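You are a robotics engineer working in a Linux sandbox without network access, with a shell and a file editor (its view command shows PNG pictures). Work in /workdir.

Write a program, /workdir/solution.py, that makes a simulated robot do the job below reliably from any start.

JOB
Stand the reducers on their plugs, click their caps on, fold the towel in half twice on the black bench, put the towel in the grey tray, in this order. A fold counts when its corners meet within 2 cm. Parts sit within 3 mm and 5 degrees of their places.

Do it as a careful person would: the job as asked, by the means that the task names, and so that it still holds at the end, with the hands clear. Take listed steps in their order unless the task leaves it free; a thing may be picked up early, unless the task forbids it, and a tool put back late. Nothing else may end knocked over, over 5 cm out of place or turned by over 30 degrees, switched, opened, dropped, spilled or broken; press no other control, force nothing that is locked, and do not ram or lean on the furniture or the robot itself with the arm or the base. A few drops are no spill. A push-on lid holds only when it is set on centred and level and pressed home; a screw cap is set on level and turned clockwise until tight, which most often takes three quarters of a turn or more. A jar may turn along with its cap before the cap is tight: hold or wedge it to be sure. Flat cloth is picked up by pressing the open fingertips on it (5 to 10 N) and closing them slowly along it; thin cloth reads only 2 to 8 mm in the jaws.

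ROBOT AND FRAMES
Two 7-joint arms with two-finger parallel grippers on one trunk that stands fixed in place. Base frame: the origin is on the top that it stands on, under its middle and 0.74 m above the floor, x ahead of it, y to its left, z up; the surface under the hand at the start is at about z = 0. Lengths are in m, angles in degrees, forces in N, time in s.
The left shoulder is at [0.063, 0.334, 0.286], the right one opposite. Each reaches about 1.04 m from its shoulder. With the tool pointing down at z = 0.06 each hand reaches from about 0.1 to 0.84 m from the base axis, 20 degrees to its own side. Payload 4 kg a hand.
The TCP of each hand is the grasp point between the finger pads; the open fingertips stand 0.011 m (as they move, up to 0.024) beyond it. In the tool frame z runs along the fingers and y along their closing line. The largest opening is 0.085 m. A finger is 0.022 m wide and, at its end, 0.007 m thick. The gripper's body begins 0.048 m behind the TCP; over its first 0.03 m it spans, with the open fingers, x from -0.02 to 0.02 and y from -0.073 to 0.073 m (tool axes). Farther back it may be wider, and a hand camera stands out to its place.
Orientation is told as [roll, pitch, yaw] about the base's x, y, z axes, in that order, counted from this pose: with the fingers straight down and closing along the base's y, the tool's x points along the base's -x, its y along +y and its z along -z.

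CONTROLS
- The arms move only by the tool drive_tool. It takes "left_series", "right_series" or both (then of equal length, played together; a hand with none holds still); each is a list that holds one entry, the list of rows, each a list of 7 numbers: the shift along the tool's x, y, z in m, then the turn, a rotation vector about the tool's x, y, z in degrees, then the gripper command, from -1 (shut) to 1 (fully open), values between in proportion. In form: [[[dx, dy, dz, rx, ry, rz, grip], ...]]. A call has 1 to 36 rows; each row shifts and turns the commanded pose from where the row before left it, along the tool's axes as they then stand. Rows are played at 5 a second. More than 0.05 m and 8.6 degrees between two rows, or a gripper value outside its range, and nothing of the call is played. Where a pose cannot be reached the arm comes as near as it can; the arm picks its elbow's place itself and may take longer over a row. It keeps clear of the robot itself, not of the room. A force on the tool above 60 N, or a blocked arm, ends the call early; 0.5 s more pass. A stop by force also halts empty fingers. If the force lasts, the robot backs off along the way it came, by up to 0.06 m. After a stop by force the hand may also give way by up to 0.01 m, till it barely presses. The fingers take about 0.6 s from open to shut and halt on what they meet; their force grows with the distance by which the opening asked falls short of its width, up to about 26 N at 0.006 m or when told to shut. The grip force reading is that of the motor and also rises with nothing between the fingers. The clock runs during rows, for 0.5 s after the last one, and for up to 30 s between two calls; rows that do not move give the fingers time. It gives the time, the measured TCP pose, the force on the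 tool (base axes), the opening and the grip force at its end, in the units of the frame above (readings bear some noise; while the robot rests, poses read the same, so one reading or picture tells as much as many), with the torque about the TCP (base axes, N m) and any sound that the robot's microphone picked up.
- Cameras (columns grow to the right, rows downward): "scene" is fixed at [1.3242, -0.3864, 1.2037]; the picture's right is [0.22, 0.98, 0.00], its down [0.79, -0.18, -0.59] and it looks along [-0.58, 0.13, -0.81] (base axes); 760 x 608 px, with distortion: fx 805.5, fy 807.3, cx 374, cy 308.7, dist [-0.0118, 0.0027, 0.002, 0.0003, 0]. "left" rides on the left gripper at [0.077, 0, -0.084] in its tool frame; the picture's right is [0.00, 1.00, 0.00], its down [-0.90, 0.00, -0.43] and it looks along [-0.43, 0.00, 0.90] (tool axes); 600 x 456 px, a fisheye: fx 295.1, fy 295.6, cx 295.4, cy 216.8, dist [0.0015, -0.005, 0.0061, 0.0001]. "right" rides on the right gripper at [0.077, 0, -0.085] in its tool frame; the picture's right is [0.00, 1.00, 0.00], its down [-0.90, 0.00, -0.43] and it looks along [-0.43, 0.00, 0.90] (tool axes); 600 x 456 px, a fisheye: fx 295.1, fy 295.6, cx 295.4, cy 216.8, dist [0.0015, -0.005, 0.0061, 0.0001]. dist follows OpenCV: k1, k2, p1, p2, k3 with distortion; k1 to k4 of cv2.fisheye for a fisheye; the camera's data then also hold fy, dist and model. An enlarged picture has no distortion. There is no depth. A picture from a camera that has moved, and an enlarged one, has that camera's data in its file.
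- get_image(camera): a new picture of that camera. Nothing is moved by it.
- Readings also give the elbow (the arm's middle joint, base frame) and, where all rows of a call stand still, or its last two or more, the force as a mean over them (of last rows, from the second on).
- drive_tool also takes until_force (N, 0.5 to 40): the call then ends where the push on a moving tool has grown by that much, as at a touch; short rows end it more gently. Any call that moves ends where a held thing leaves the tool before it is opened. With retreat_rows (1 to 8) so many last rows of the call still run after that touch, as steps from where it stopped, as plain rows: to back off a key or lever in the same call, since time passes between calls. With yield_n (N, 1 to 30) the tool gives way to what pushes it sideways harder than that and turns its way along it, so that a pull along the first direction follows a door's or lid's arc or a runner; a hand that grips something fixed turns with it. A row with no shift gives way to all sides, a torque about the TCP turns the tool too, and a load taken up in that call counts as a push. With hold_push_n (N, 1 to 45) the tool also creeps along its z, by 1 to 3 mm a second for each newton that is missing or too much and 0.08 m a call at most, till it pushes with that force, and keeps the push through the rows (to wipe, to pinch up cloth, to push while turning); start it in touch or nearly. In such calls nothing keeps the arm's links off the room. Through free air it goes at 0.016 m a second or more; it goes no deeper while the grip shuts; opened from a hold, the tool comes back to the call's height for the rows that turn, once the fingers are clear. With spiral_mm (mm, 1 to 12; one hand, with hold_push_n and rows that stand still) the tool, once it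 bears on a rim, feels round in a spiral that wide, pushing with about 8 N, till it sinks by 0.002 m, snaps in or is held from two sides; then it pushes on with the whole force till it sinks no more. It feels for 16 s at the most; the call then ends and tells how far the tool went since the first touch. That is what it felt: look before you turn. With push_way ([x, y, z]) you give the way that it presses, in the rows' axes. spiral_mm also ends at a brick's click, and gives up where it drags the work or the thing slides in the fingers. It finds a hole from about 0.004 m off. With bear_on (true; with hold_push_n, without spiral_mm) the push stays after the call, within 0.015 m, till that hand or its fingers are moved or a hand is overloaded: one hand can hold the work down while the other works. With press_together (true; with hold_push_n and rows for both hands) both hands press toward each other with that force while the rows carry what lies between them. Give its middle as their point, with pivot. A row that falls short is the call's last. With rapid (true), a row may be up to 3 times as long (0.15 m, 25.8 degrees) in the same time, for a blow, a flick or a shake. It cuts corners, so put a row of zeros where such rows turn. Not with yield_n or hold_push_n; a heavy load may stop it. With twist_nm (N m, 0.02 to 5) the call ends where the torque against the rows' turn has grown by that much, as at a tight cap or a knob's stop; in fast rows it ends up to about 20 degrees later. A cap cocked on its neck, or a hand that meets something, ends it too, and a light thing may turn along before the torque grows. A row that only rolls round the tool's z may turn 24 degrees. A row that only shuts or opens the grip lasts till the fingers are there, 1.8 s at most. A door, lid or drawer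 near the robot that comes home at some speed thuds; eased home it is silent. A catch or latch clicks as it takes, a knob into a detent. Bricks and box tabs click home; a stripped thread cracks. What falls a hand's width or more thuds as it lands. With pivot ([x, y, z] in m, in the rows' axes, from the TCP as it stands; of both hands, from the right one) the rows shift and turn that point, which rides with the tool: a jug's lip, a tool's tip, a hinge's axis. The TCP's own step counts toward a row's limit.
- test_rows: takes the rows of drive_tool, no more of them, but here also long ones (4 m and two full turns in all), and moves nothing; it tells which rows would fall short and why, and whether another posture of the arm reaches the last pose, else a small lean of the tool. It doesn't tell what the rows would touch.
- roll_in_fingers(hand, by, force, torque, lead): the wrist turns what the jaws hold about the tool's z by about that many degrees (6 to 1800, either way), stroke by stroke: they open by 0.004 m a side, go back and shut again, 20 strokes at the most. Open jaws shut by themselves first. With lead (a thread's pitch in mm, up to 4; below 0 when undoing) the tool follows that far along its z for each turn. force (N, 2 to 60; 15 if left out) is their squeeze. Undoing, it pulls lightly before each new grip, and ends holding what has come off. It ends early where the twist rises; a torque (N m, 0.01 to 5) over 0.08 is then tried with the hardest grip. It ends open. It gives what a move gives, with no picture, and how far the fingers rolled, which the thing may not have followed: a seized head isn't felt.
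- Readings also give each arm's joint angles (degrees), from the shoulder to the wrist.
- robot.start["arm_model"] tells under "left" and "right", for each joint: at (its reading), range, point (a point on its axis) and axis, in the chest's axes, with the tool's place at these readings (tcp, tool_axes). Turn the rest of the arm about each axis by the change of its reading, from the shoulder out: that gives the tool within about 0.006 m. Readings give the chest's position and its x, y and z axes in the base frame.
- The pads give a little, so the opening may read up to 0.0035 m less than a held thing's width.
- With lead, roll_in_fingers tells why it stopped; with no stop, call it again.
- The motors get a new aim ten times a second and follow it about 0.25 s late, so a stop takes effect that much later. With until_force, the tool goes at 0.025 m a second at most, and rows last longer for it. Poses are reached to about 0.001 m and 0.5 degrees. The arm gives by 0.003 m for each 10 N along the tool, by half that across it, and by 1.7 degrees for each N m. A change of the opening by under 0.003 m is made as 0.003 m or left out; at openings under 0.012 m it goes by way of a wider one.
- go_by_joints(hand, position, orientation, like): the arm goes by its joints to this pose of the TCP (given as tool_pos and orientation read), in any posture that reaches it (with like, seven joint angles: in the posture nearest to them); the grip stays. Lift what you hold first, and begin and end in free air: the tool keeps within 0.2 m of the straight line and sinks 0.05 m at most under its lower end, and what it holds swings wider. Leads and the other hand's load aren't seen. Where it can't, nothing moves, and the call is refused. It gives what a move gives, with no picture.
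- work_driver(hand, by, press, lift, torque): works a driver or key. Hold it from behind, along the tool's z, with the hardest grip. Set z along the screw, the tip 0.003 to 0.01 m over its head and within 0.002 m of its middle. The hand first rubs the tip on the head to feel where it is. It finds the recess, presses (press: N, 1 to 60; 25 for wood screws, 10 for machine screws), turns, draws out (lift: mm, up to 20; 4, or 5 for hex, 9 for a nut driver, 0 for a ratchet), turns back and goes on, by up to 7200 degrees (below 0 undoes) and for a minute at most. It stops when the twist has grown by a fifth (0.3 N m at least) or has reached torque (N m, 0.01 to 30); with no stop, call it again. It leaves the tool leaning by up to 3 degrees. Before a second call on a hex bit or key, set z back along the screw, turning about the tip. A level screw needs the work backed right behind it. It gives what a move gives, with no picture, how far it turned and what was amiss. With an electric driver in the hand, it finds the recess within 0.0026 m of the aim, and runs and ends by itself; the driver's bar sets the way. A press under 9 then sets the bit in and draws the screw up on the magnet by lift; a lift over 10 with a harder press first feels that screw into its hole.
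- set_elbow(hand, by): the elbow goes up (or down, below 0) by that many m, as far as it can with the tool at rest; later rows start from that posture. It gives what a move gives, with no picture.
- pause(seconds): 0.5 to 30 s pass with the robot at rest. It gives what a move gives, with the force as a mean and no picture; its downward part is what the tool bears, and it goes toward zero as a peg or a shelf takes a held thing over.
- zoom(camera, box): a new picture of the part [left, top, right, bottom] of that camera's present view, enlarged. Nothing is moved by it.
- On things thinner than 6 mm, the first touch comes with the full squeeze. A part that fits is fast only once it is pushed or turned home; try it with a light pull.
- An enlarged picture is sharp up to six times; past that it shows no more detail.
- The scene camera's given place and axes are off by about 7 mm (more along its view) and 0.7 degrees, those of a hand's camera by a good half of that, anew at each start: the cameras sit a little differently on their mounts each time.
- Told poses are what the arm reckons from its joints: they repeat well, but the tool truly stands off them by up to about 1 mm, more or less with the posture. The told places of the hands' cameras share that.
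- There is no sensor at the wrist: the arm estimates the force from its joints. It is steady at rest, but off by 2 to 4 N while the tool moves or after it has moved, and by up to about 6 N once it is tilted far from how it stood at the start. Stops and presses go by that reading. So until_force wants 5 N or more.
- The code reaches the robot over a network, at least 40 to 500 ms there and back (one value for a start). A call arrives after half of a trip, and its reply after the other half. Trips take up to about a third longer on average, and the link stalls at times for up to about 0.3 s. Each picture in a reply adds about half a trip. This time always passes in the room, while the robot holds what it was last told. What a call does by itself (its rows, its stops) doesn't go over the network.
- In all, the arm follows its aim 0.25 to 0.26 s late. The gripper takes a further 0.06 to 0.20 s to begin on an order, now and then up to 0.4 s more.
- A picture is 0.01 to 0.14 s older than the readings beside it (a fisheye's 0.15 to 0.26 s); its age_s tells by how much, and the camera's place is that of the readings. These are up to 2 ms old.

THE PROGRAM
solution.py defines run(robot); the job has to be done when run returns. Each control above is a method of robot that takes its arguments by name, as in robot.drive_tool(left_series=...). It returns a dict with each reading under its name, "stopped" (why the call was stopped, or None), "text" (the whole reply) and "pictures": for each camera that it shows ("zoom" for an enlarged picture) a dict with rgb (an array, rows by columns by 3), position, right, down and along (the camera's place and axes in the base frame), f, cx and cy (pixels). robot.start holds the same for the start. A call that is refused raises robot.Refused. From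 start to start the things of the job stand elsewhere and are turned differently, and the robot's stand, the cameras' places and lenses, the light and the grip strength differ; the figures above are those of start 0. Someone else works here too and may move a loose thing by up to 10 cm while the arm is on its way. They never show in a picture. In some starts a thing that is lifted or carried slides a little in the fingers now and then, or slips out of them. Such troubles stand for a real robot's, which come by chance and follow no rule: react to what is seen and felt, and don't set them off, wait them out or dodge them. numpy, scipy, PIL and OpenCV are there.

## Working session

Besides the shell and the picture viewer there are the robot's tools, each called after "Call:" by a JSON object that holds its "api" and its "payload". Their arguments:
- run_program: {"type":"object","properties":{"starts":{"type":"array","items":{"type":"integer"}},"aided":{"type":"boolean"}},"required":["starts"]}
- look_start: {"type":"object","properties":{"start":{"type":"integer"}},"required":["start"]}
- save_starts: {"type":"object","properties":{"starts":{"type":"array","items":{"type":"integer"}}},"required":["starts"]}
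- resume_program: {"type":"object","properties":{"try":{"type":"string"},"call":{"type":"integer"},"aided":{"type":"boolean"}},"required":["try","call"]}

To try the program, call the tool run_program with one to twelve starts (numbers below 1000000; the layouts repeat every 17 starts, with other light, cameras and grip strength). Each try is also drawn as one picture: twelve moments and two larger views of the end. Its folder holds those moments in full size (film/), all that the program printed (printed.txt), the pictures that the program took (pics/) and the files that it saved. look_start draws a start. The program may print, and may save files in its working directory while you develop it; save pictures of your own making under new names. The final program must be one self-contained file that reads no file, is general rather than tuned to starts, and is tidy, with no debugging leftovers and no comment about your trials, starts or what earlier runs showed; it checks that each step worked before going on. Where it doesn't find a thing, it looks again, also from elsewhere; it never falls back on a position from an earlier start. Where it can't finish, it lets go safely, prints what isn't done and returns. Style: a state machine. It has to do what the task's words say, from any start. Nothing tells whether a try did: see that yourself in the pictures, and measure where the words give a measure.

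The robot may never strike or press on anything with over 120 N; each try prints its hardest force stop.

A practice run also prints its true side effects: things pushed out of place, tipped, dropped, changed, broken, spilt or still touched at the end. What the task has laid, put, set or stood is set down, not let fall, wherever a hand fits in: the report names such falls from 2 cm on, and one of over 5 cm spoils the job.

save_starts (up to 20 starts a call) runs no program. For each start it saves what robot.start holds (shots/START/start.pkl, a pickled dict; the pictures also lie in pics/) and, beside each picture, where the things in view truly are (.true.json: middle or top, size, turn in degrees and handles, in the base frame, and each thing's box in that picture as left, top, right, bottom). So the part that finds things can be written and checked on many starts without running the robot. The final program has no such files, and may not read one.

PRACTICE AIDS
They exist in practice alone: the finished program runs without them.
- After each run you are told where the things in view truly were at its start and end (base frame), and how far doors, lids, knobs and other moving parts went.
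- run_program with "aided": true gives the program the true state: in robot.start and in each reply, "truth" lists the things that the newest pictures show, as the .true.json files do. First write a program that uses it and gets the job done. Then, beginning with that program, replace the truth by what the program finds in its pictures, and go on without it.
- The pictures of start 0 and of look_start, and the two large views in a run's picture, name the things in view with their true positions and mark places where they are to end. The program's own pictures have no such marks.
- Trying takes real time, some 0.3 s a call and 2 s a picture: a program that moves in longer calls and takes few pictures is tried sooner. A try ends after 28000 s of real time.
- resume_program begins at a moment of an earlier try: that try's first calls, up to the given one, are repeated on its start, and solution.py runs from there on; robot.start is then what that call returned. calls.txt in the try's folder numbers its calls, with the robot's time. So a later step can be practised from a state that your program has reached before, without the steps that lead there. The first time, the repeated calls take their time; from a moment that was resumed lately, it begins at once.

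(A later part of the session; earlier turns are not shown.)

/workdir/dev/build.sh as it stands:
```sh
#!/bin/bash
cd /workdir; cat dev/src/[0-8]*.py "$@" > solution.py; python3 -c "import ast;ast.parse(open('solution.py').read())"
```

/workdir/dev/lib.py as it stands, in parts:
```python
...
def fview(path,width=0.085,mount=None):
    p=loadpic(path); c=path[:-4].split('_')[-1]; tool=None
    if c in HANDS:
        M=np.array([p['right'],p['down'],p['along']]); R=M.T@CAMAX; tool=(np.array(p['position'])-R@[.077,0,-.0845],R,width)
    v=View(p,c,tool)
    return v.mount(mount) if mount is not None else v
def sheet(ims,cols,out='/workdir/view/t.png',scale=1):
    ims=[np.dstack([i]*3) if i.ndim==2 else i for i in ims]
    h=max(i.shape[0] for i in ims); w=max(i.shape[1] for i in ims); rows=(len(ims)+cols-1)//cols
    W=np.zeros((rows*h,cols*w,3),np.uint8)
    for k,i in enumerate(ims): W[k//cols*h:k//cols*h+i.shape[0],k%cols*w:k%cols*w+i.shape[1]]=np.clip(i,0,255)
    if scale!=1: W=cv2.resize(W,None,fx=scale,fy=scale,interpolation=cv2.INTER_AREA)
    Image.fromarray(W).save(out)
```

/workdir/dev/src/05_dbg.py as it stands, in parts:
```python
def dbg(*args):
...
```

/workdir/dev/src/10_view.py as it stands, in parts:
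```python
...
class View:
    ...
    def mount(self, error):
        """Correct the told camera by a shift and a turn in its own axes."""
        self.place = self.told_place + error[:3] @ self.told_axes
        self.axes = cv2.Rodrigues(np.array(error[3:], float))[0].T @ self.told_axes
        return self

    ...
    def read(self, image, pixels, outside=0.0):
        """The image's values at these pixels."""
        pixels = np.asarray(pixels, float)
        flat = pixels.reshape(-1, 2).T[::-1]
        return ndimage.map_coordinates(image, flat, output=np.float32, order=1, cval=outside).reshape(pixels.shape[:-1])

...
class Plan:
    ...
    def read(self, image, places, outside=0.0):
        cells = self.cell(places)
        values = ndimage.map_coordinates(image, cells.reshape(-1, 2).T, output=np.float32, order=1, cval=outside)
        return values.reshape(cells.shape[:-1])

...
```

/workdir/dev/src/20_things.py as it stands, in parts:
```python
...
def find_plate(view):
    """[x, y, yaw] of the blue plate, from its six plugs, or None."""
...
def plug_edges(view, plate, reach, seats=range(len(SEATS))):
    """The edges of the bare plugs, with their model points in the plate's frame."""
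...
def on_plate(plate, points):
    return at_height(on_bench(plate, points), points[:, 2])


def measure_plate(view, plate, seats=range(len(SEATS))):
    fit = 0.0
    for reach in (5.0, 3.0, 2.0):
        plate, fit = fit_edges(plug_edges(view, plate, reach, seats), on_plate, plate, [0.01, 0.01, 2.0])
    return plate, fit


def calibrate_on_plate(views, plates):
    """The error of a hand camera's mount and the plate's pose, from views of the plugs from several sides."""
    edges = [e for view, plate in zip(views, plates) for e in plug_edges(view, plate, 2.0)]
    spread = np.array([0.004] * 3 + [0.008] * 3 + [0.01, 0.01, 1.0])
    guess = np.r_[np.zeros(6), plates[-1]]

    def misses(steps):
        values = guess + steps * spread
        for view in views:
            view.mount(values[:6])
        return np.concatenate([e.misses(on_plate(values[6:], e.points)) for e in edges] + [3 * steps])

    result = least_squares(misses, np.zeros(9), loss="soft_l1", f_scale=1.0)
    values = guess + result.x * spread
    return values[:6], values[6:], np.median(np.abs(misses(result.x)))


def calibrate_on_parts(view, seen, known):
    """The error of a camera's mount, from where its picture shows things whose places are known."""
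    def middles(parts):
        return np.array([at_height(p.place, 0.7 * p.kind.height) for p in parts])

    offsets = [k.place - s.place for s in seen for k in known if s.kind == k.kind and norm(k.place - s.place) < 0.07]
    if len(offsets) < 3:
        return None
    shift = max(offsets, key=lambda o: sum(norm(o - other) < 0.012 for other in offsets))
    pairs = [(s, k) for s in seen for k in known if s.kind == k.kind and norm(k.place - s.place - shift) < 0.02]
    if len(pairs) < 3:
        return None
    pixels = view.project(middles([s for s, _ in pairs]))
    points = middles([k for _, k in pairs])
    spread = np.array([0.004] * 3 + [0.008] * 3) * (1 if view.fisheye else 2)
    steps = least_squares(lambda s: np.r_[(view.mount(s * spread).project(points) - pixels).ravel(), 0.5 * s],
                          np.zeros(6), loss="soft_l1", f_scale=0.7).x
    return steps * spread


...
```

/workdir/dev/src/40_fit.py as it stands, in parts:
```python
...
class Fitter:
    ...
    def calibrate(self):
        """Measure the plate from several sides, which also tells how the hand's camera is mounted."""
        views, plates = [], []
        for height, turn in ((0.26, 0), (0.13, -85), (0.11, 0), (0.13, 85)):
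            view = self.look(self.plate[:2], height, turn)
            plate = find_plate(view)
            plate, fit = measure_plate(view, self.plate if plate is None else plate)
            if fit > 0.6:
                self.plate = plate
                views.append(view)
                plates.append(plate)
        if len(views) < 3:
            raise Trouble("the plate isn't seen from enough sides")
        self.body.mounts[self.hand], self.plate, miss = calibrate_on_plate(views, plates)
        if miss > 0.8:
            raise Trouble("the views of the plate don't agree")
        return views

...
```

```bash
cd /workdir; ls runs/007_start1/pics/*.png; cat > /tmp/a.py <<'EOF'
exec(open('/workdir/dev/lib.py').read())
ims=[]
for r in ('006','007'):
  for f in sorted(glob.glob(f'runs/{r}_start1/pics/00[1-9]_right.png'))[:4]:
    v=fview(f); p=find_plate(v); print(f,p,measure_plate(v,p if p is not None else np.array([.65,-.44,315])))
    ims.append(v.rgb*(0.5+0.5*v.clear[...,None]))
sheet(ims,4,scale=.6)
EOF
python3 /tmp/a.py
```

```text
runs/007_start1/pics/000_left.png
runs/007_start1/pics/000_right.png
runs/007_start1/pics/000_scene.png
runs/007_start1/pics/005_right.png
runs/007_start1/pics/007_right.png
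runs/007_start1/pics/010_right.png
runs/007_start1/pics/012_right.png
runs/006_start1/pics/005_right.png [  0.65745584  -0.44054416 315.        ] (array([  0.65673411,  -0.44132951, 314.89441879]), np.float64(0.9833333333333333))
runs/006_start1/pics/007_right.png [  0.65545584  -0.44654416 315.        ] (array([  0.65441384,  -0.44595035, 314.8529762 ]), np.float64(0.5726495726495726))
runs/007_start1/pics/005_right.png [  0.65745584  -0.44054416 315.        ] (array([  0.65681869,  -0.44125335, 314.89249839]), np.float64(0.9958333333333333))
runs/007_start1/pics/007_right.png [  0.65545584  -0.44654416 315.        ] (array([  0.65456071,  -0.44556928, 314.90703662]), np.float64(0.6437768240343348))
```

View /workdir/view/t.png

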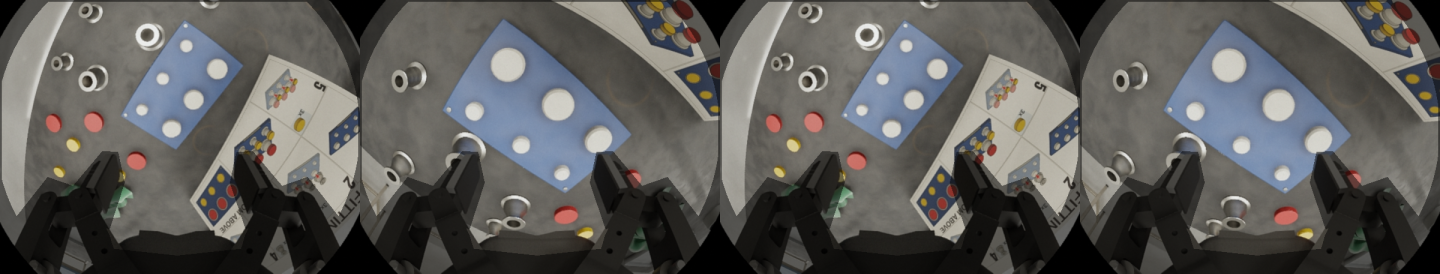

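```bash
cd /workdir/dev/src; python3 - <<'EOF'
s=open('20_things.py').read()
a=s.index("def calibrate_on_plate"); b=s.index("def calibrate_on_parts")
s=s[:a]+'''def calibrate_on_plate(views, plates):
    """The error of a hand camera's mount, the plate's pose and the fit, from views of the plugs from several sides."""
    spread = np.array([0.004] * 3 + [0.008] * 3 + [0.01, 0.01, 1.0])
    guess, steps = np.r_[np.zeros(6), plates[-1]], np.zeros(9)

    def misses(steps):
        values = guess + steps * spread
        for view in views:
            view.mount(values[:6])
        return np.concatenate([e.misses(on_plate(values[6:], e.points)) for e in edges] + [3 * steps])

    for reach in (7.0, 3.0, 2.0):
        edges = [e for view, plate in zip(views, plates) for e in plug_edges(view, plate, reach)]
        steps = least_squares(misses, steps, loss="soft_l1", f_scale=0.6).x
        fit = np.sum(np.abs(misses(steps)) < 1.2) / sum(e.sought for e in edges)
        values = guess + steps * spread
        plates = [values[6:]] * len(views)
    return values[:6], values[6:], fit


'''+s[b:]
open('20_things.py','w').write(s)
s=open('40_fit.py').read()
s=s.replace('''            plate, fit = measure_plate(view, self.plate if plate is None else plate)
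            if fit > 0.6:
                self.plate = plate
                views.append(view)
                plates.append(plate)
''','''            if plate is not None:
                self.plate = measure_plate(view, plate)[0]
                views.append(view)
                plates.append(self.plate)
''').replace("self.plate, miss = calibrate_on_plate(views, plates)\n        if miss > 0.8:","self.plate, fit = calibrate_on_plate(views, plates)\n        dbg('calibration', len(views), fit, self.body.mounts[self.hand] * 1e3)\n        if fit < 0.6:")
open('40_fit.py','w').write(s)
EOF
cd /workdir; cat > /tmp/a.py <<'EOF'
exec(open('/workdir/dev/lib.py').read())
for r in ('006','007'):
  V=[fview(f) for f in sorted(glob.glob(f'runs/{r}_start1/pics/0*_right.png'))[1:5]]
  P=[measure_plate(v,find_plate(v))[0] for v in V]
  print(calibrate_on_plate(V,P))
EOF
python3 /tmp/a.py; dev/build.sh dev/exp_fit.py
```

```text
(array([ 0.00011739,  0.00340304, -0.00254568, -0.00012094,  0.00399179,
        0.00105135]), array([  0.65371778,  -0.44240958, 314.90784098]), np.float64(1.0064102564102564))
(array([ 6.20324050e-05,  3.44283582e-03, -2.53937358e-03,  2.17333876e-04,
        4.37095521e-03,  3.80750588e-04]), array([  0.6538365 ,  -0.44232055, 314.96277776]), np.float64(1.0064446831364124))
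```

Call:
{"api": "run_program", "payload": {"starts": [1]}}

```text
start 1: the program ran to its end; ended at 367 s after 263 calls; force stops 0; side effects: none; picture: runs/008_start1/film.png
truly, at the start (base frame, m): large reducer middle [0.919, -0.383, 0.023], turned 167.0 degrees; large reducer middle [0.763, -0.408, 0.023], turned -86.0 degrees; large reducer middle [0.711, -0.279, 0.023], turned 152.0 degrees; small reducer middle [0.845, -0.304, 0.02], turned -171.0 degrees; small reducer middle [0.821, -0.53, 0.02], turned 50.0 degrees; small reducer middle [0.766, -0.215, 0.02], turned -1.0 degrees; red dust cap middle [0.618, -0.243, 0.006], turned 142.0 degrees; red dust cap middle [0.638, -0.123, 0.006], turned -48.0 degrees; red dust cap middle [0.502, -0.314, 0.006], turned -46.0 degrees; yellow dust cap middle [0.463, -0.251, 0.006], turned -55.0 degrees; yellow dust cap middle [0.492, -0.057, 0.006], turned 88.0 degrees; yellow dust cap middle [0.571, -0.158, 0.006], turned 57.0 degrees; towel middle [0.381, -0.154, 0.027], its own corners [[0.456, -0.217, 0.001], [0.369, -0.261, 0.001], [0.374, -0.218, 0.033], [0.412, -0.032, 0.001]], 22% lying open; black bench top [0.376, -0.26, 0.0], turned 135.0 degrees; towel tray top [0.229, 0.1, 0.004], turned 139.0 degrees; fittings leaflet middle [0.471, -0.613, 0.133], turned 149.0 degrees
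truly, at the end (base frame, m): large reducer middle [0.682, -0.521, 0.035], turned 127.0 degrees; large reducer middle [0.629, -0.467, 0.035], turned -85.0 degrees; large reducer middle [0.576, -0.414, 0.035], turned 139.0 degrees; small reducer middle [0.68, -0.416, 0.032], turned -173.0 degrees; small reducer middle [0.733, -0.469, 0.032], turned 76.0 degrees; small reducer middle [0.626, -0.363, 0.032], turned 2.0 degrees; red dust cap middle [0.629, -0.467, 0.054], turned 147.0 degrees; red dust cap middle [0.682, -0.521, 0.054], turned -58.0 degrees; red dust cap middle [0.576, -0.414, 0.054], turned -14.0 degrees; yellow dust cap middle [0.626, -0.363, 0.049], turned -54.0 degrees; yellow dust cap middle [0.733, -0.469, 0.049], turned 90.0 degrees; yellow dust cap middle [0.68, -0.417, 0.05], turned 70.0 degrees; towel middle [0.381, -0.154, 0.027], its own corners [[0.456, -0.217, 0.001], [0.369, -0.261, 0.001], [0.374, -0.218, 0.033], [0.412, -0.032, 0.001]], 22% lying open; black bench top [0.376, -0.26, 0.0], turned 135.0 degrees; towel tray top [0.229, 0.1, 0.004], turned 139.0 degrees; fittings leaflet middle [0.471, -0.613, 0.133], turned 149.0 degrees
```

```bash
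cd /workdir; ls runs/008_start1; cut -c1-200 runs/008_start1/dbg.txt | grep -v '^look' | sed "s/'stopped': None//; s/{'time'/{t/" 
```

```text
calls.txt
dbg.txt
film
film.png
pics
printed.txt
solution.py
calibration 4 1.0 [0.253 3.5 -2.5 0.428 3.7 1.5]
mount [0.000 0.004 -0.003 0.000 0.004 0.002] [0.654 -0.442 314.9] 17.1
[0.464 -0.604 150.0] [0.472 -0.612 148.7] 4.0
scene [0.224 -3.0 -13.8 -7.3 -2.5 1.1]
left [0.584 2.4 0.382 -6.0 0.183 -3.4]
12 [[large reducer [0.917 -0.384]] [small reducer [0.819 -0.531]] [yellow cap [0.461 -0.251]] [red cap [0.617 -0.244]] [red cap [0.638 -0.124]] [red cap [0.501 -0.316]] [large reducer [0.710 -0.280]] 
held [-0.472 0.652 -0.084] [-0.288 0.895 52.0] -0.640 0.912 39.5
stand 0.082 [-0.049 0.327] [-0.700 -0.100 7.1]
58.4 49 [2.2 41.3 19.7 87.5 -16.2 54.3 20.6]
held [-0.377 1.2 -0.005] [0.005 0.749 52.1] -0.700 0.815 39.5
stand 0.206 [0.416 -0.958] [-3.7 1.4 8.4]
82.0 67 [-1.9 48.8 23.7 72.4 -20.2 62.7 6.6]
held [-6.3 1.1 13.2] [-28.2 1.1 58.5] 1.4 0.627 39.3
stand -4.3 [-0.315 0.195] [-1.4 2.1 -0.500]
108.3 87 [15.1 47.5 40.5 90.3 -24.4 26.7 -18.6]
held [-0.511 0.957 0.494] [-4.3 0.960 48.5] -0.002 0.987 29.5
stand -0.548 [0.335 0.300] [-2.3 0.900 6.6]
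133.2 105 [2.6 42.7 12.9 84.3 -15.0 49.4 35.2]
held [0.425 0.683 0.906] [-10.8 0.883 47.0] -0.153 0.789 29.5
stand -1.0 [1.2 0.225] [-1.4 2.6 6.6]
155.4 121 [-5.5 42.8 9.3 86.7 -21.4 35.4 34.8]
held [0.242 1.6 -0.190] [-11.7 1.3 46.6] 0.085 0.845 29.5
stand 0.233 [0.562 -0.743] [-1.1 1.1 2.9]
180.9 139 [-10.8 50.4 9.2 69.4 -20.8 46.3 39.5]
held [-0.533 0.985 1.1] [-0.768 0.975 25.1] 0.011 0.767 45.5
touch 6.3 [-0.900 0.100] [1.0 2.1 1.5] 0.045 {'stopped': "stopped in row 5 (right hand): the force on the tool changed by as much as was asked; the commanded pose now lies on the row's line, as far al
10 0.900 [0.300 -0.100] [-1.4 0.400 8.8] 0.045 {, 'time': 203.0}
20 0.000 [0.900 -0.100] [-4.9 1.6 19.8] 0.045 {, 'time': 204.6}
30 -9.3 [1.8 -0.200] [-6.4 1.5 26.2] 0.045 {, 'time': 206.2, 'heard': 'snap'}
unload -9.2 [1.4 -0.200] [0.400 1.8 6.7] 0.045 {, 'time': 207.2}
210.5 165 [2.1 41.5 19.3 87.0 -15.4 54.5 20.1]
held [-0.324 1.0 0.578] [-0.639 1.1 23.9] -0.155 0.733 45.5
touch 1.9 [0.300 -0.200] [-0.700 -0.300 2.8] 0.045 {'stopped': "stopped in row 7 (right hand): the force on the tool changed by as much as was asked; the commanded pose now lies on the row's line, as 
10 1.7 [1.1 -0.300] [-3.1 0.800 10.4] 0.045 {, 'time': 227.5}
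20 1.5 [1.2 -0.500] [-6.6 2.1 19.7] 0.045 {, 'time': 229.1}
30 -8.2 [2.8 -0.500] [-7.0 3.7 26.1] 0.045 {, 'time': 230.7, 'heard': 'snap'}
unload -8.2 [2.3 -0.400] [-0.500 1.4 7.2] 0.045 {, 'time': 231.7}
235.2 185 [-5.0 48.3 16.9 72.1 -14.3 61.5 25.1]
held [-0.247 0.224 0.375] [-0.901 0.768 24.3] -0.152 0.800 45.5
touch 1.6 [0.300 -0.100] [0.100 0.000 2.9] 0.045 {'stopped': "stopped in row 7 (right hand): the force on the tool changed by as much as was asked; the commanded pose now lies on the row's line, as fa
10 1.5 [0.900 -0.500] [-2.6 0.600 10.3] 0.045 {, 'time': 258.6}
20 1.2 [1.1 -0.700] [-6.6 1.9 20.2] 0.045 {, 'time': 260.1}
30 -5.2 [2.9 -0.400] [-7.8 4.5 25.7] 0.045 {, 'time': 261.7, 'heard': 'snap'}
unload -5.0 [2.4 -0.200] [-3.4 1.0 10.0] 0.045 {, 'time': 262.7}
265.7 211 [-11.2 57.5 15.7 51.8 -13.8 72.3 22.6]
held [-0.989 0.906 0.769] [-1.5 1.3 26.6] 0.106 0.667 36.0
touch 5.2 [0.600 0.100] [1.2 1.6 1.8] 0.036 {'stopped': "stopped in row 6 (right hand): the force on the tool changed by as much as was asked; the commanded pose now lies on the row's line, as far alo
10 1.3 [0.300 -0.100] [-1.9 1.7 9.0] 0.036 {, 'time': 290.2}
20 -1.2 [0.200 -0.300] [-6.5 0.700 18.2] 0.036 {, 'time': 291.8, 'heard': 'snap'}
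30 -12.3 [2.9 0.100] [-5.3 2.2 21.4] 0.035 {, 'time': 293.4}
unload -12.2 [1.6 0.200] [-0.400 2.7 3.5] 0.035 {, 'time': 294.4}
297.1 239 [2.9 46.1 12.0 77.0 -10.4 57.9 23.1]
held [-1.1 1.2 1.9] [-1.5 1.1 27.3] 0.027 0.600 36.0
touch 5.4 [0.600 -0.100] [-0.400 0.700 1.8] 0.036 {'stopped': "stopped in row 6 (right hand): the force on the tool changed by as much as was asked; the commanded pose now lies on the row's line, as f
10 2.4 [1.2 -0.500] [-1.1 1.6 8.3] 0.036 {, 'time': 321.5}
20 2.0 [1.3 -0.500] [-6.3 2.4 19.8] 0.036 {, 'time': 323.1}
30 -8.6 [4.1 0.100] [-3.8 1.8 20.8] 0.035 {, 'time': 324.7}
unload -8.3 [2.9 -0.300] [-0.200 1.4 6.6] 0.035 {, 'time': 325.7}
329.1 265 [-2.4 53.4 12.3 60.8 -10.4 66.4 21.6]
held [-1.1 1.2 2.1] [-0.912 1.0 26.7] 0.019 0.633 35.2
touch 4.9 [0.500 0.100] [0.200 1.3 0.900] 0.035 {'stopped': "stopped in row 7 (right hand): the force on the tool changed by as much as was asked; the commanded pose now lies on the row's line, as far
10 0.500 [0.100 0.000] [-1.2 -0.100 6.9] 0.035 {, 'time': 357.3}
20 -0.300 [0.600 -0.200] [-8.7 0.500 19.7] 0.035 {, 'time': 358.9}
30 -7.5 [2.6 0.200] [-7.1 0.600 24.8] 0.035 {, 'time': 360.5, 'heard': 'snap'}
unload -7.4 [2.0 0.400] [-3.1 2.4 9.4] 0.035 {, 'time': 361.5}
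364.9 295 [-9.0 63.9 9.9 37.7 -9.0 78.7 26.4]
```

```bash
cd /workdir; ls; ls dev dev/src runs; wc -l dev/src/*.py; cat dev/build.sh
```

```text
dev
pics
runs
shots
solution.py
start0
view
dev:
base.py
build.sh
cam0.py
exp_fit.py
geo_fit.py
lib.py
src
t_find.py
tile.py
x.pkl

dev/src:
00_head.py
05_dbg.py
10_view.py
20_things.py
30_body.py
40_fit.py

runs:
002_start4
003_start1
004_start1
005_start1
006_start1
007_start1
008_start1
  105 dev/src/00_head.py
    9 dev/src/05_dbg.py
  218 dev/src/10_view.py
  257 dev/src/20_things.py
  232 dev/src/30_body.py
  207 dev/src/40_fit.py
 1028 total
#!/bin/bash
cd /workdir; cat dev/src/[0-8]*.py "$@" > solution.py; python3 -c "import ast;ast.parse(open('solution.py').read())"
```

```bash
cd /workdir/dev; cat src/00_head.py src/05_dbg.py src/10_view.py
```

```text
"""Fits reducers and dust caps on their plate, then folds the towel twice and lays it in the tray.

Lengths are in metres, angles in degrees and places in the robot's base frame. A pose of a hand is
[x, y, z, yaw, lean, side]: the TCP, its turn about the vertical, and its tilt about the closing
line (lean) and across it (side).
"""
import itertools
from dataclasses import dataclass, field

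import cv2
import numpy as np
from scipy import ndimage
from scipy.optimize import least_squares, minimize
from scipy.spatial.transform import Rotation

HANDS = ("left", "right")
UP = np.array([0.0, 0.0, 1.0])
TOOL_DOWN = np.diag([-1.0, 1.0, -1.0])
OPEN = 0.085


class Trouble(Exception):
    """A step has not worked; the state machine decides how to go on."""


# ---------------------------------------------------------------- geometry

def norm(v):
    return np.linalg.norm(v, axis=-1)


def unit(v):
    v = np.asarray(v, float)
    return v / np.maximum(norm(v), 1e-9)[..., None]


def heading(degrees):
    angle = np.radians(degrees)
    return np.stack([np.cos(angle), np.sin(angle)], -1)


def bearing(v):
    v = np.asarray(v, float)
    return np.degrees(np.arctan2(v[..., 1], v[..., 0]))


def across(v):
    """The plane vector turned by a quarter turn to the left."""
    v = np.asarray(v, float)
    return np.stack([-v[..., 1], v[..., 0]], -1)


def wrap(degrees):
    return (degrees + 180.0) % 360.0 - 180.0


def at_height(xy, z):
    xy = np.asarray(xy, float)[..., :2]
    return np.concatenate([xy, np.broadcast_to(z, xy.shape[:-1])[..., None]], -1)


def grid(*axes):
    return np.stack(np.meshgrid(*axes, indexing="ij"), -1)


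def ring(count):
    return heading(np.arange(count) * 360.0 / count)


def tool_axes(pose):
    """The tool's axes, as columns, of one pose or an array of them."""
    pose = np.asarray(pose, float)
    flat = pose.reshape(-1, 6)
    turn = Rotation.from_rotvec(flat[:, 3:4] * UP, degrees=True).as_matrix()
    tilt = Rotation.from_rotvec(flat[:, [5, 4, 3]] * [1, 1, 0], degrees=True).as_matrix()
    return (turn @ TOOL_DOWN @ tilt).reshape(pose.shape[:-1] + (3, 3))


def tool_angles(axes):
    """Yaw, lean and side of a tool with these axes."""
    whole = Rotation.from_matrix(TOOL_DOWN @ axes)
    quat = whole.as_quat()
    twist = 2 * np.arctan2(quat[2], quat[3])
    side, lean, _ = (Rotation.from_rotvec(-twist * UP) * whole).as_rotvec(degrees=True)
    return np.array([wrap(-np.degrees(twist)), lean, side])


def shifted(pose, by):
    pose = np.array(pose, float)
    pose[..., :len(by)] += by
    return pose


def raised(pose, z):
    pose = np.array(pose, float)
    pose[..., 2] = z
    return pose


def tip_reach(width):
    """How far the fingertips stand beyond the TCP at this opening."""
    return np.interp(width, [0, 0.018, 0.035, 0.046, 0.055, 0.07, 0.085],
                     [0.0239, 0.0242, 0.0232, 0.0217, 0.02, 0.0162, 0.0106])


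def dbg(*args):
    def fmt(a):
        if isinstance(a, (list, tuple)): return '[' + ' '.join(fmt(b) for b in a) + ']'
        if isinstance(a, np.ndarray): return fmt(a.tolist()) if a.ndim else fmt(a.item())
        if isinstance(a, (float, np.floating)): return ('%.3f' if abs(a) < 1 else '%.1f') % a
        return str(a)
    with open('dbg.txt', 'a') as f: f.write(' '.join(fmt(a) for a in args) + '\n')


# ---------------------------------------------------------------- pictures

class View:
    """A picture, its camera and the colour measures that the finders work on."""

    def __init__(self, picture, camera, tool=None):
        self.camera = camera
        self.tool = tool
        self.rgb = picture["rgb"]
        self.told_place = np.array(picture["position"], float)
        u, _, vt = np.linalg.svd(np.array([picture[k] for k in ("right", "down", "along")], float))
        self.told_axes = u @ vt
        self.focal = np.array([picture["f"], picture.get("fy", picture["f"])])
        self.centre = np.array([picture["cx"], picture["cy"]])
        self.fisheye = picture.get("model") == "fisheye"
        self.dist = np.array(picture.get("dist", np.zeros(5)), float)
        self.mount(np.zeros(6))
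        self.clear = self._clear_part()
        self._measure_colours()

    def mount(self, error):
        """Correct the told camera by a shift and a turn in its own axes."""
        self.place = self.told_place + error[:3] @ self.told_axes
        self.axes = cv2.Rodrigues(np.array(error[3:], float))[0].T @ self.told_axes
        return self

    def _bent(self, q):
        """Where the lens puts the camera-frame directions q, in focal lengths."""
        k = self.dist
        if self.fisheye:
            radius = np.hypot(q[..., 0], q[..., 1]) + 1e-12
            angle = np.arctan2(radius, q[..., 2])
            bend = np.polyval([k[3], k[2], k[1], k[0], 1], np.minimum(angle, 1.4) ** 2)
            return q[..., :2] * (angle * bend / radius)[..., None]
        depth = np.maximum(q[..., 2], 1e-3)
        x, y = q[..., 0] / depth, q[..., 1] / depth
        r2 = np.minimum(x * x + y * y, 3.0)
        bend = np.polyval([k[4], k[1], k[0], 1], r2)
        return np.stack([x * bend + 2 * k[2] * x * y + k[3] * (r2 + 2 * x * x),
                         y * bend + k[2] * (r2 + 2 * y * y) + 2 * k[3] * x * y], -1)

    def project(self, points):
        return self._bent((np.asarray(points, float) - self.place) @ self.axes.T) * self.focal + self.centre

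    def rays(self, pixels):
        wanted = (np.asarray(pixels, float) - self.centre) / self.focal
        guess = wanted
        for _ in range(4):
            if self.fisheye:
                angle = norm(guess)
                q = at_height(unit(guess) * np.sin(angle)[..., None], np.cos(angle))
            else:
                q = at_height(guess, 1.0)
            guess = guess + wanted - self._bent(q)
        return unit(q) @ self.axes

    def on_level(self, pixels, z):
        """Where the rays of these pixels meet the level z."""
        rays = self.rays(pixels)
        return (self.place + rays * ((z - self.place[2]) / np.minimum(rays[..., 2], -0.02))[..., None])[..., :2]

    def read(self, image, pixels, outside=0.0):
        """The image's values at these pixels."""
        pixels = np.asarray(pixels, float)
        flat = pixels.reshape(-1, 2).T[::-1]
        return ndimage.map_coordinates(image, flat, output=np.float32, order=1, cval=outside).reshape(pixels.shape[:-1])

    def shows(self, points):
        return self.read(self.clear, self.project(points)) > 0.99

    def pixel_size(self, point):
        return norm(point - self.place) / self.focal[0]

    def _clear_part(self):
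        """Ones where the picture shows the room, zeros at its border and on the camera's own hand."""
        clear = np.zeros(self.rgb.shape[:2], np.uint8)
        clear[3:-3, 3:-3] = 1
        if self.fisheye:
            rows, columns = np.indices(clear.shape)
            clear[np.hypot(columns - self.centre[0], rows - self.centre[1]) > 1.03 * self.focal[0]] = 0
        if self.tool is not None:
            place, axes, width = self.tool
            gap, tip = width / 2, tip_reach(width)
            pad = [(gap - 0.002, tip + 0.003), (gap + 0.010, tip + 0.003), (gap + 0.016, tip - 0.04), (gap - 0.002, tip - 0.04)]
            link = [(gap - 0.001, tip - 0.042), (gap + 0.03, tip - 0.036), (gap / 2 + 0.055, -0.08), (gap / 2, -0.075)]
            palm = [(0.0, -0.06), (0.03, -0.06), (0.06, -0.12), (0.0, -0.12)]
            for sign, (outline, half) in itertools.product((-1, 1), ((pad, 0.014), (link, 0.02), (palm, 0.022))):
                corners = np.array([(x, sign * y, z) for y, z in outline for x in (-half, half)])
                hull = cv2.convexHull(self.project(place + corners @ axes.T).round().astype(np.int32))
                cv2.fillConvexPoly(clear, hull, 0)
        return clear

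    def _measure_colours(self):
        """Brightness and four colour measures, free of the picture's colour cast."""
        rgb = cv2.GaussianBlur(self.rgb.astype(np.float32), (0, 0), 0.6) + 6
        some = rgb[::4, ::4][self.clear[::4, ::4] > 0]
        some = some[(some.min(1) > 35) & (some.max(1) < 250)]
        shares = some / some.mean(1, keepdims=True)
        grey = np.ones(3)
        for spread in (0.2, 0.1, 0.05):
            near = shares[norm(shares - grey) < spread]
            grey = np.median(near, 0) if len(near) > 50 else grey
        r, g, b = np.moveaxis(rgb / grey.astype(np.float32), -1, 0)
        self.bright = (r + g + b) / 3
        level = self.bright + 15
        self.colours = {"red": (r - g - np.maximum(g - b, 0)) / level,
                        "yellow": (np.minimum(r, g) - b - np.abs(r - g) / 2) / level,
                        "green": (g - np.maximum(r, b - 0.3 * np.maximum(b - r, 0))) / level,
                        "blue": (b - np.maximum(r, 2 * g - b)) / level,
                        "pale": (r - b) / level,
                        "bright": np.log(level)}


class Plan:
    """A grid on the bench, on which pictures are laid out as seen from above."""

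    def __init__(self, low, high, step):
        self.low, self.step = np.array(low, float), step
        self.places = grid(np.arange(low[0], high[0], step), np.arange(low[1], high[1], step))

    @classmethod
    def around(cls, middle, half, step):
        return cls(np.array(middle[:2]) - half, np.array(middle[:2]) + half, step)

    def lay(self, view, z, *images):
        pixels = view.project(at_height(self.places, z)).astype(np.float32)
        return [cv2.remap(np.asarray(image, np.float32), pixels, None, cv2.INTER_LINEAR) for image in images]

    def place(self, cells):
        return self.low + np.asarray(cells, float) * self.step

    def cell(self, places):
        return (np.asarray(places, float)[..., :2] - self.low) / self.step

    def read(self, image, places, outside=0.0):
        cells = self.cell(places)
        values = ndimage.map_coordinates(image, cells.reshape(-1, 2).T, output=np.float32, order=1, cval=outside)
        return values.reshape(cells.shape[:-1])

    def peaks(self, score, least, apart):
        size = 2 * int(apart / self.step) + 1
        tops = (score >= cv2.dilate(score, np.ones((size, size), np.uint8))) & (score > least)
        return sorted(((float(score[tuple(c)]), self.place(c)) for c in np.argwhere(tops)), key=lambda peak: -peak[0])

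    def ring_match(self, image, valid, radius, sign, soft):
        """For every cell, the share of a circle round it along which the image has an edge.

        The sign is 1 for a rise outward, -1 for a fall and 0 for either; soft is the
        slope per cell that counts as half an edge.
        """
        slopes = [cv2.Sobel(image, cv2.CV_32F, dx, dy, scale=0.125) for dx, dy in ((0, 1), (1, 0))]
        size = np.hypot(*slopes)
        gx, gy = (slope * (valid > 0.99) / (size + soft) for slope in slopes)
        reach = int(radius / self.step) + 3
        offsets = grid(*[np.arange(-reach, reach + 1.0)] * 2)
        weight = np.exp(-0.5 * ((norm(offsets) - radius / self.step) / 0.7) ** 2)
        nx, ny = np.moveaxis(unit(offsets), -1, 0)
        if sign:
            terms = ((gx, sign * nx), (gy, sign * ny))
        else:
            scale = 1 / np.maximum(np.hypot(gx, gy), 1e-6)
            terms = (((gx * gx - gy * gy) * scale, nx * nx - ny * ny), (2 * gx * gy * scale, 2 * nx * ny))
        return sum(cv2.filter2D(part.astype(np.float32), -1, kernel * weight / weight.sum()) for part, kernel in terms)


@dataclass
class Edges:
    """Points of a model's outline, and the edges that a picture shows beside them."""
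    view: View
    points: np.ndarray
    normals: np.ndarray
    pixels: np.ndarray
    sought: int

    def misses(self, points):
        """Pixels by which the model's points miss their edges when they stand at these places."""
        return np.sum((self.view.project(points) - self.pixels) * self.normals, -1)


def find_edges(view, measure, sign, points, places, normals, reach):
    """Seek an edge of a colour measure within reach pixels of each model point, along its normal."""
    steps = np.arange(-reach - 1.5, reach + 1.6, 0.5)
    start = view.project(places)
    line = start[:, None] + normals[:, None] * steps[:, None]
    visible = view.read(view.clear, line).min(1) > 0.99
    slope = ndimage.gaussian_filter1d(view.read(view.colours[measure], line), 1.3, axis=1, order=1)
    slope = slope * sign if sign else np.abs(slope)
    best = 2 + (slope * np.exp(-0.5 * (steps / (1.2 * reach)) ** 2))[:, 2:-2].argmax(1)
    before, top, after = (slope[np.arange(len(best)), best + k] for k in (-1, 0, 1))
    offset = steps[best] + np.clip(0.25 * (before - after) / np.minimum(before - 2 * top + after, -1e-9), -0.5, 0.5)
    good = visible & (top > 0.012) & (np.abs(offset) < reach)
    return Edges(view, points[good], normals[good], (start + normals * offset[:, None])[good], int(visible.sum()))


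def round_outline(view, circles, foot, axes):
    """Points and normals of the outline of a round body, given by (radius, height) circles."""
    points = np.concatenate([at_height(radius * ring(96), height) for radius, height in circles])
    normals = ring(40)
    return points[np.argmax(view.project(foot + points @ axes.T) @ normals.T, 0)], normals


def fit_edges(edges, placed, guess, spread):
    """The parameters that lay the outlines on their edges, and the share of the outlines that then fits.

    placed(parameters, points) tells where model points stand; spread is how far each
    parameter is expected to lie from the guess.
    """
    guess, spread = np.asarray(guess, float), np.asarray(spread, float)

    def misses(parameters):
        return np.concatenate([e.misses(placed(parameters, e.points)) for e in edges])

    steps = least_squares(lambda s: np.r_[misses(guess + s * spread), 0.5 * s], np.zeros(len(guess)),
                          loss="soft_l1", f_scale=0.4, max_nfev=20).x
    found = guess + steps * spread
    return found, np.sum(np.abs(misses(found)) < 1.2) / max(sum(e.sought for e in edges), 30)
```

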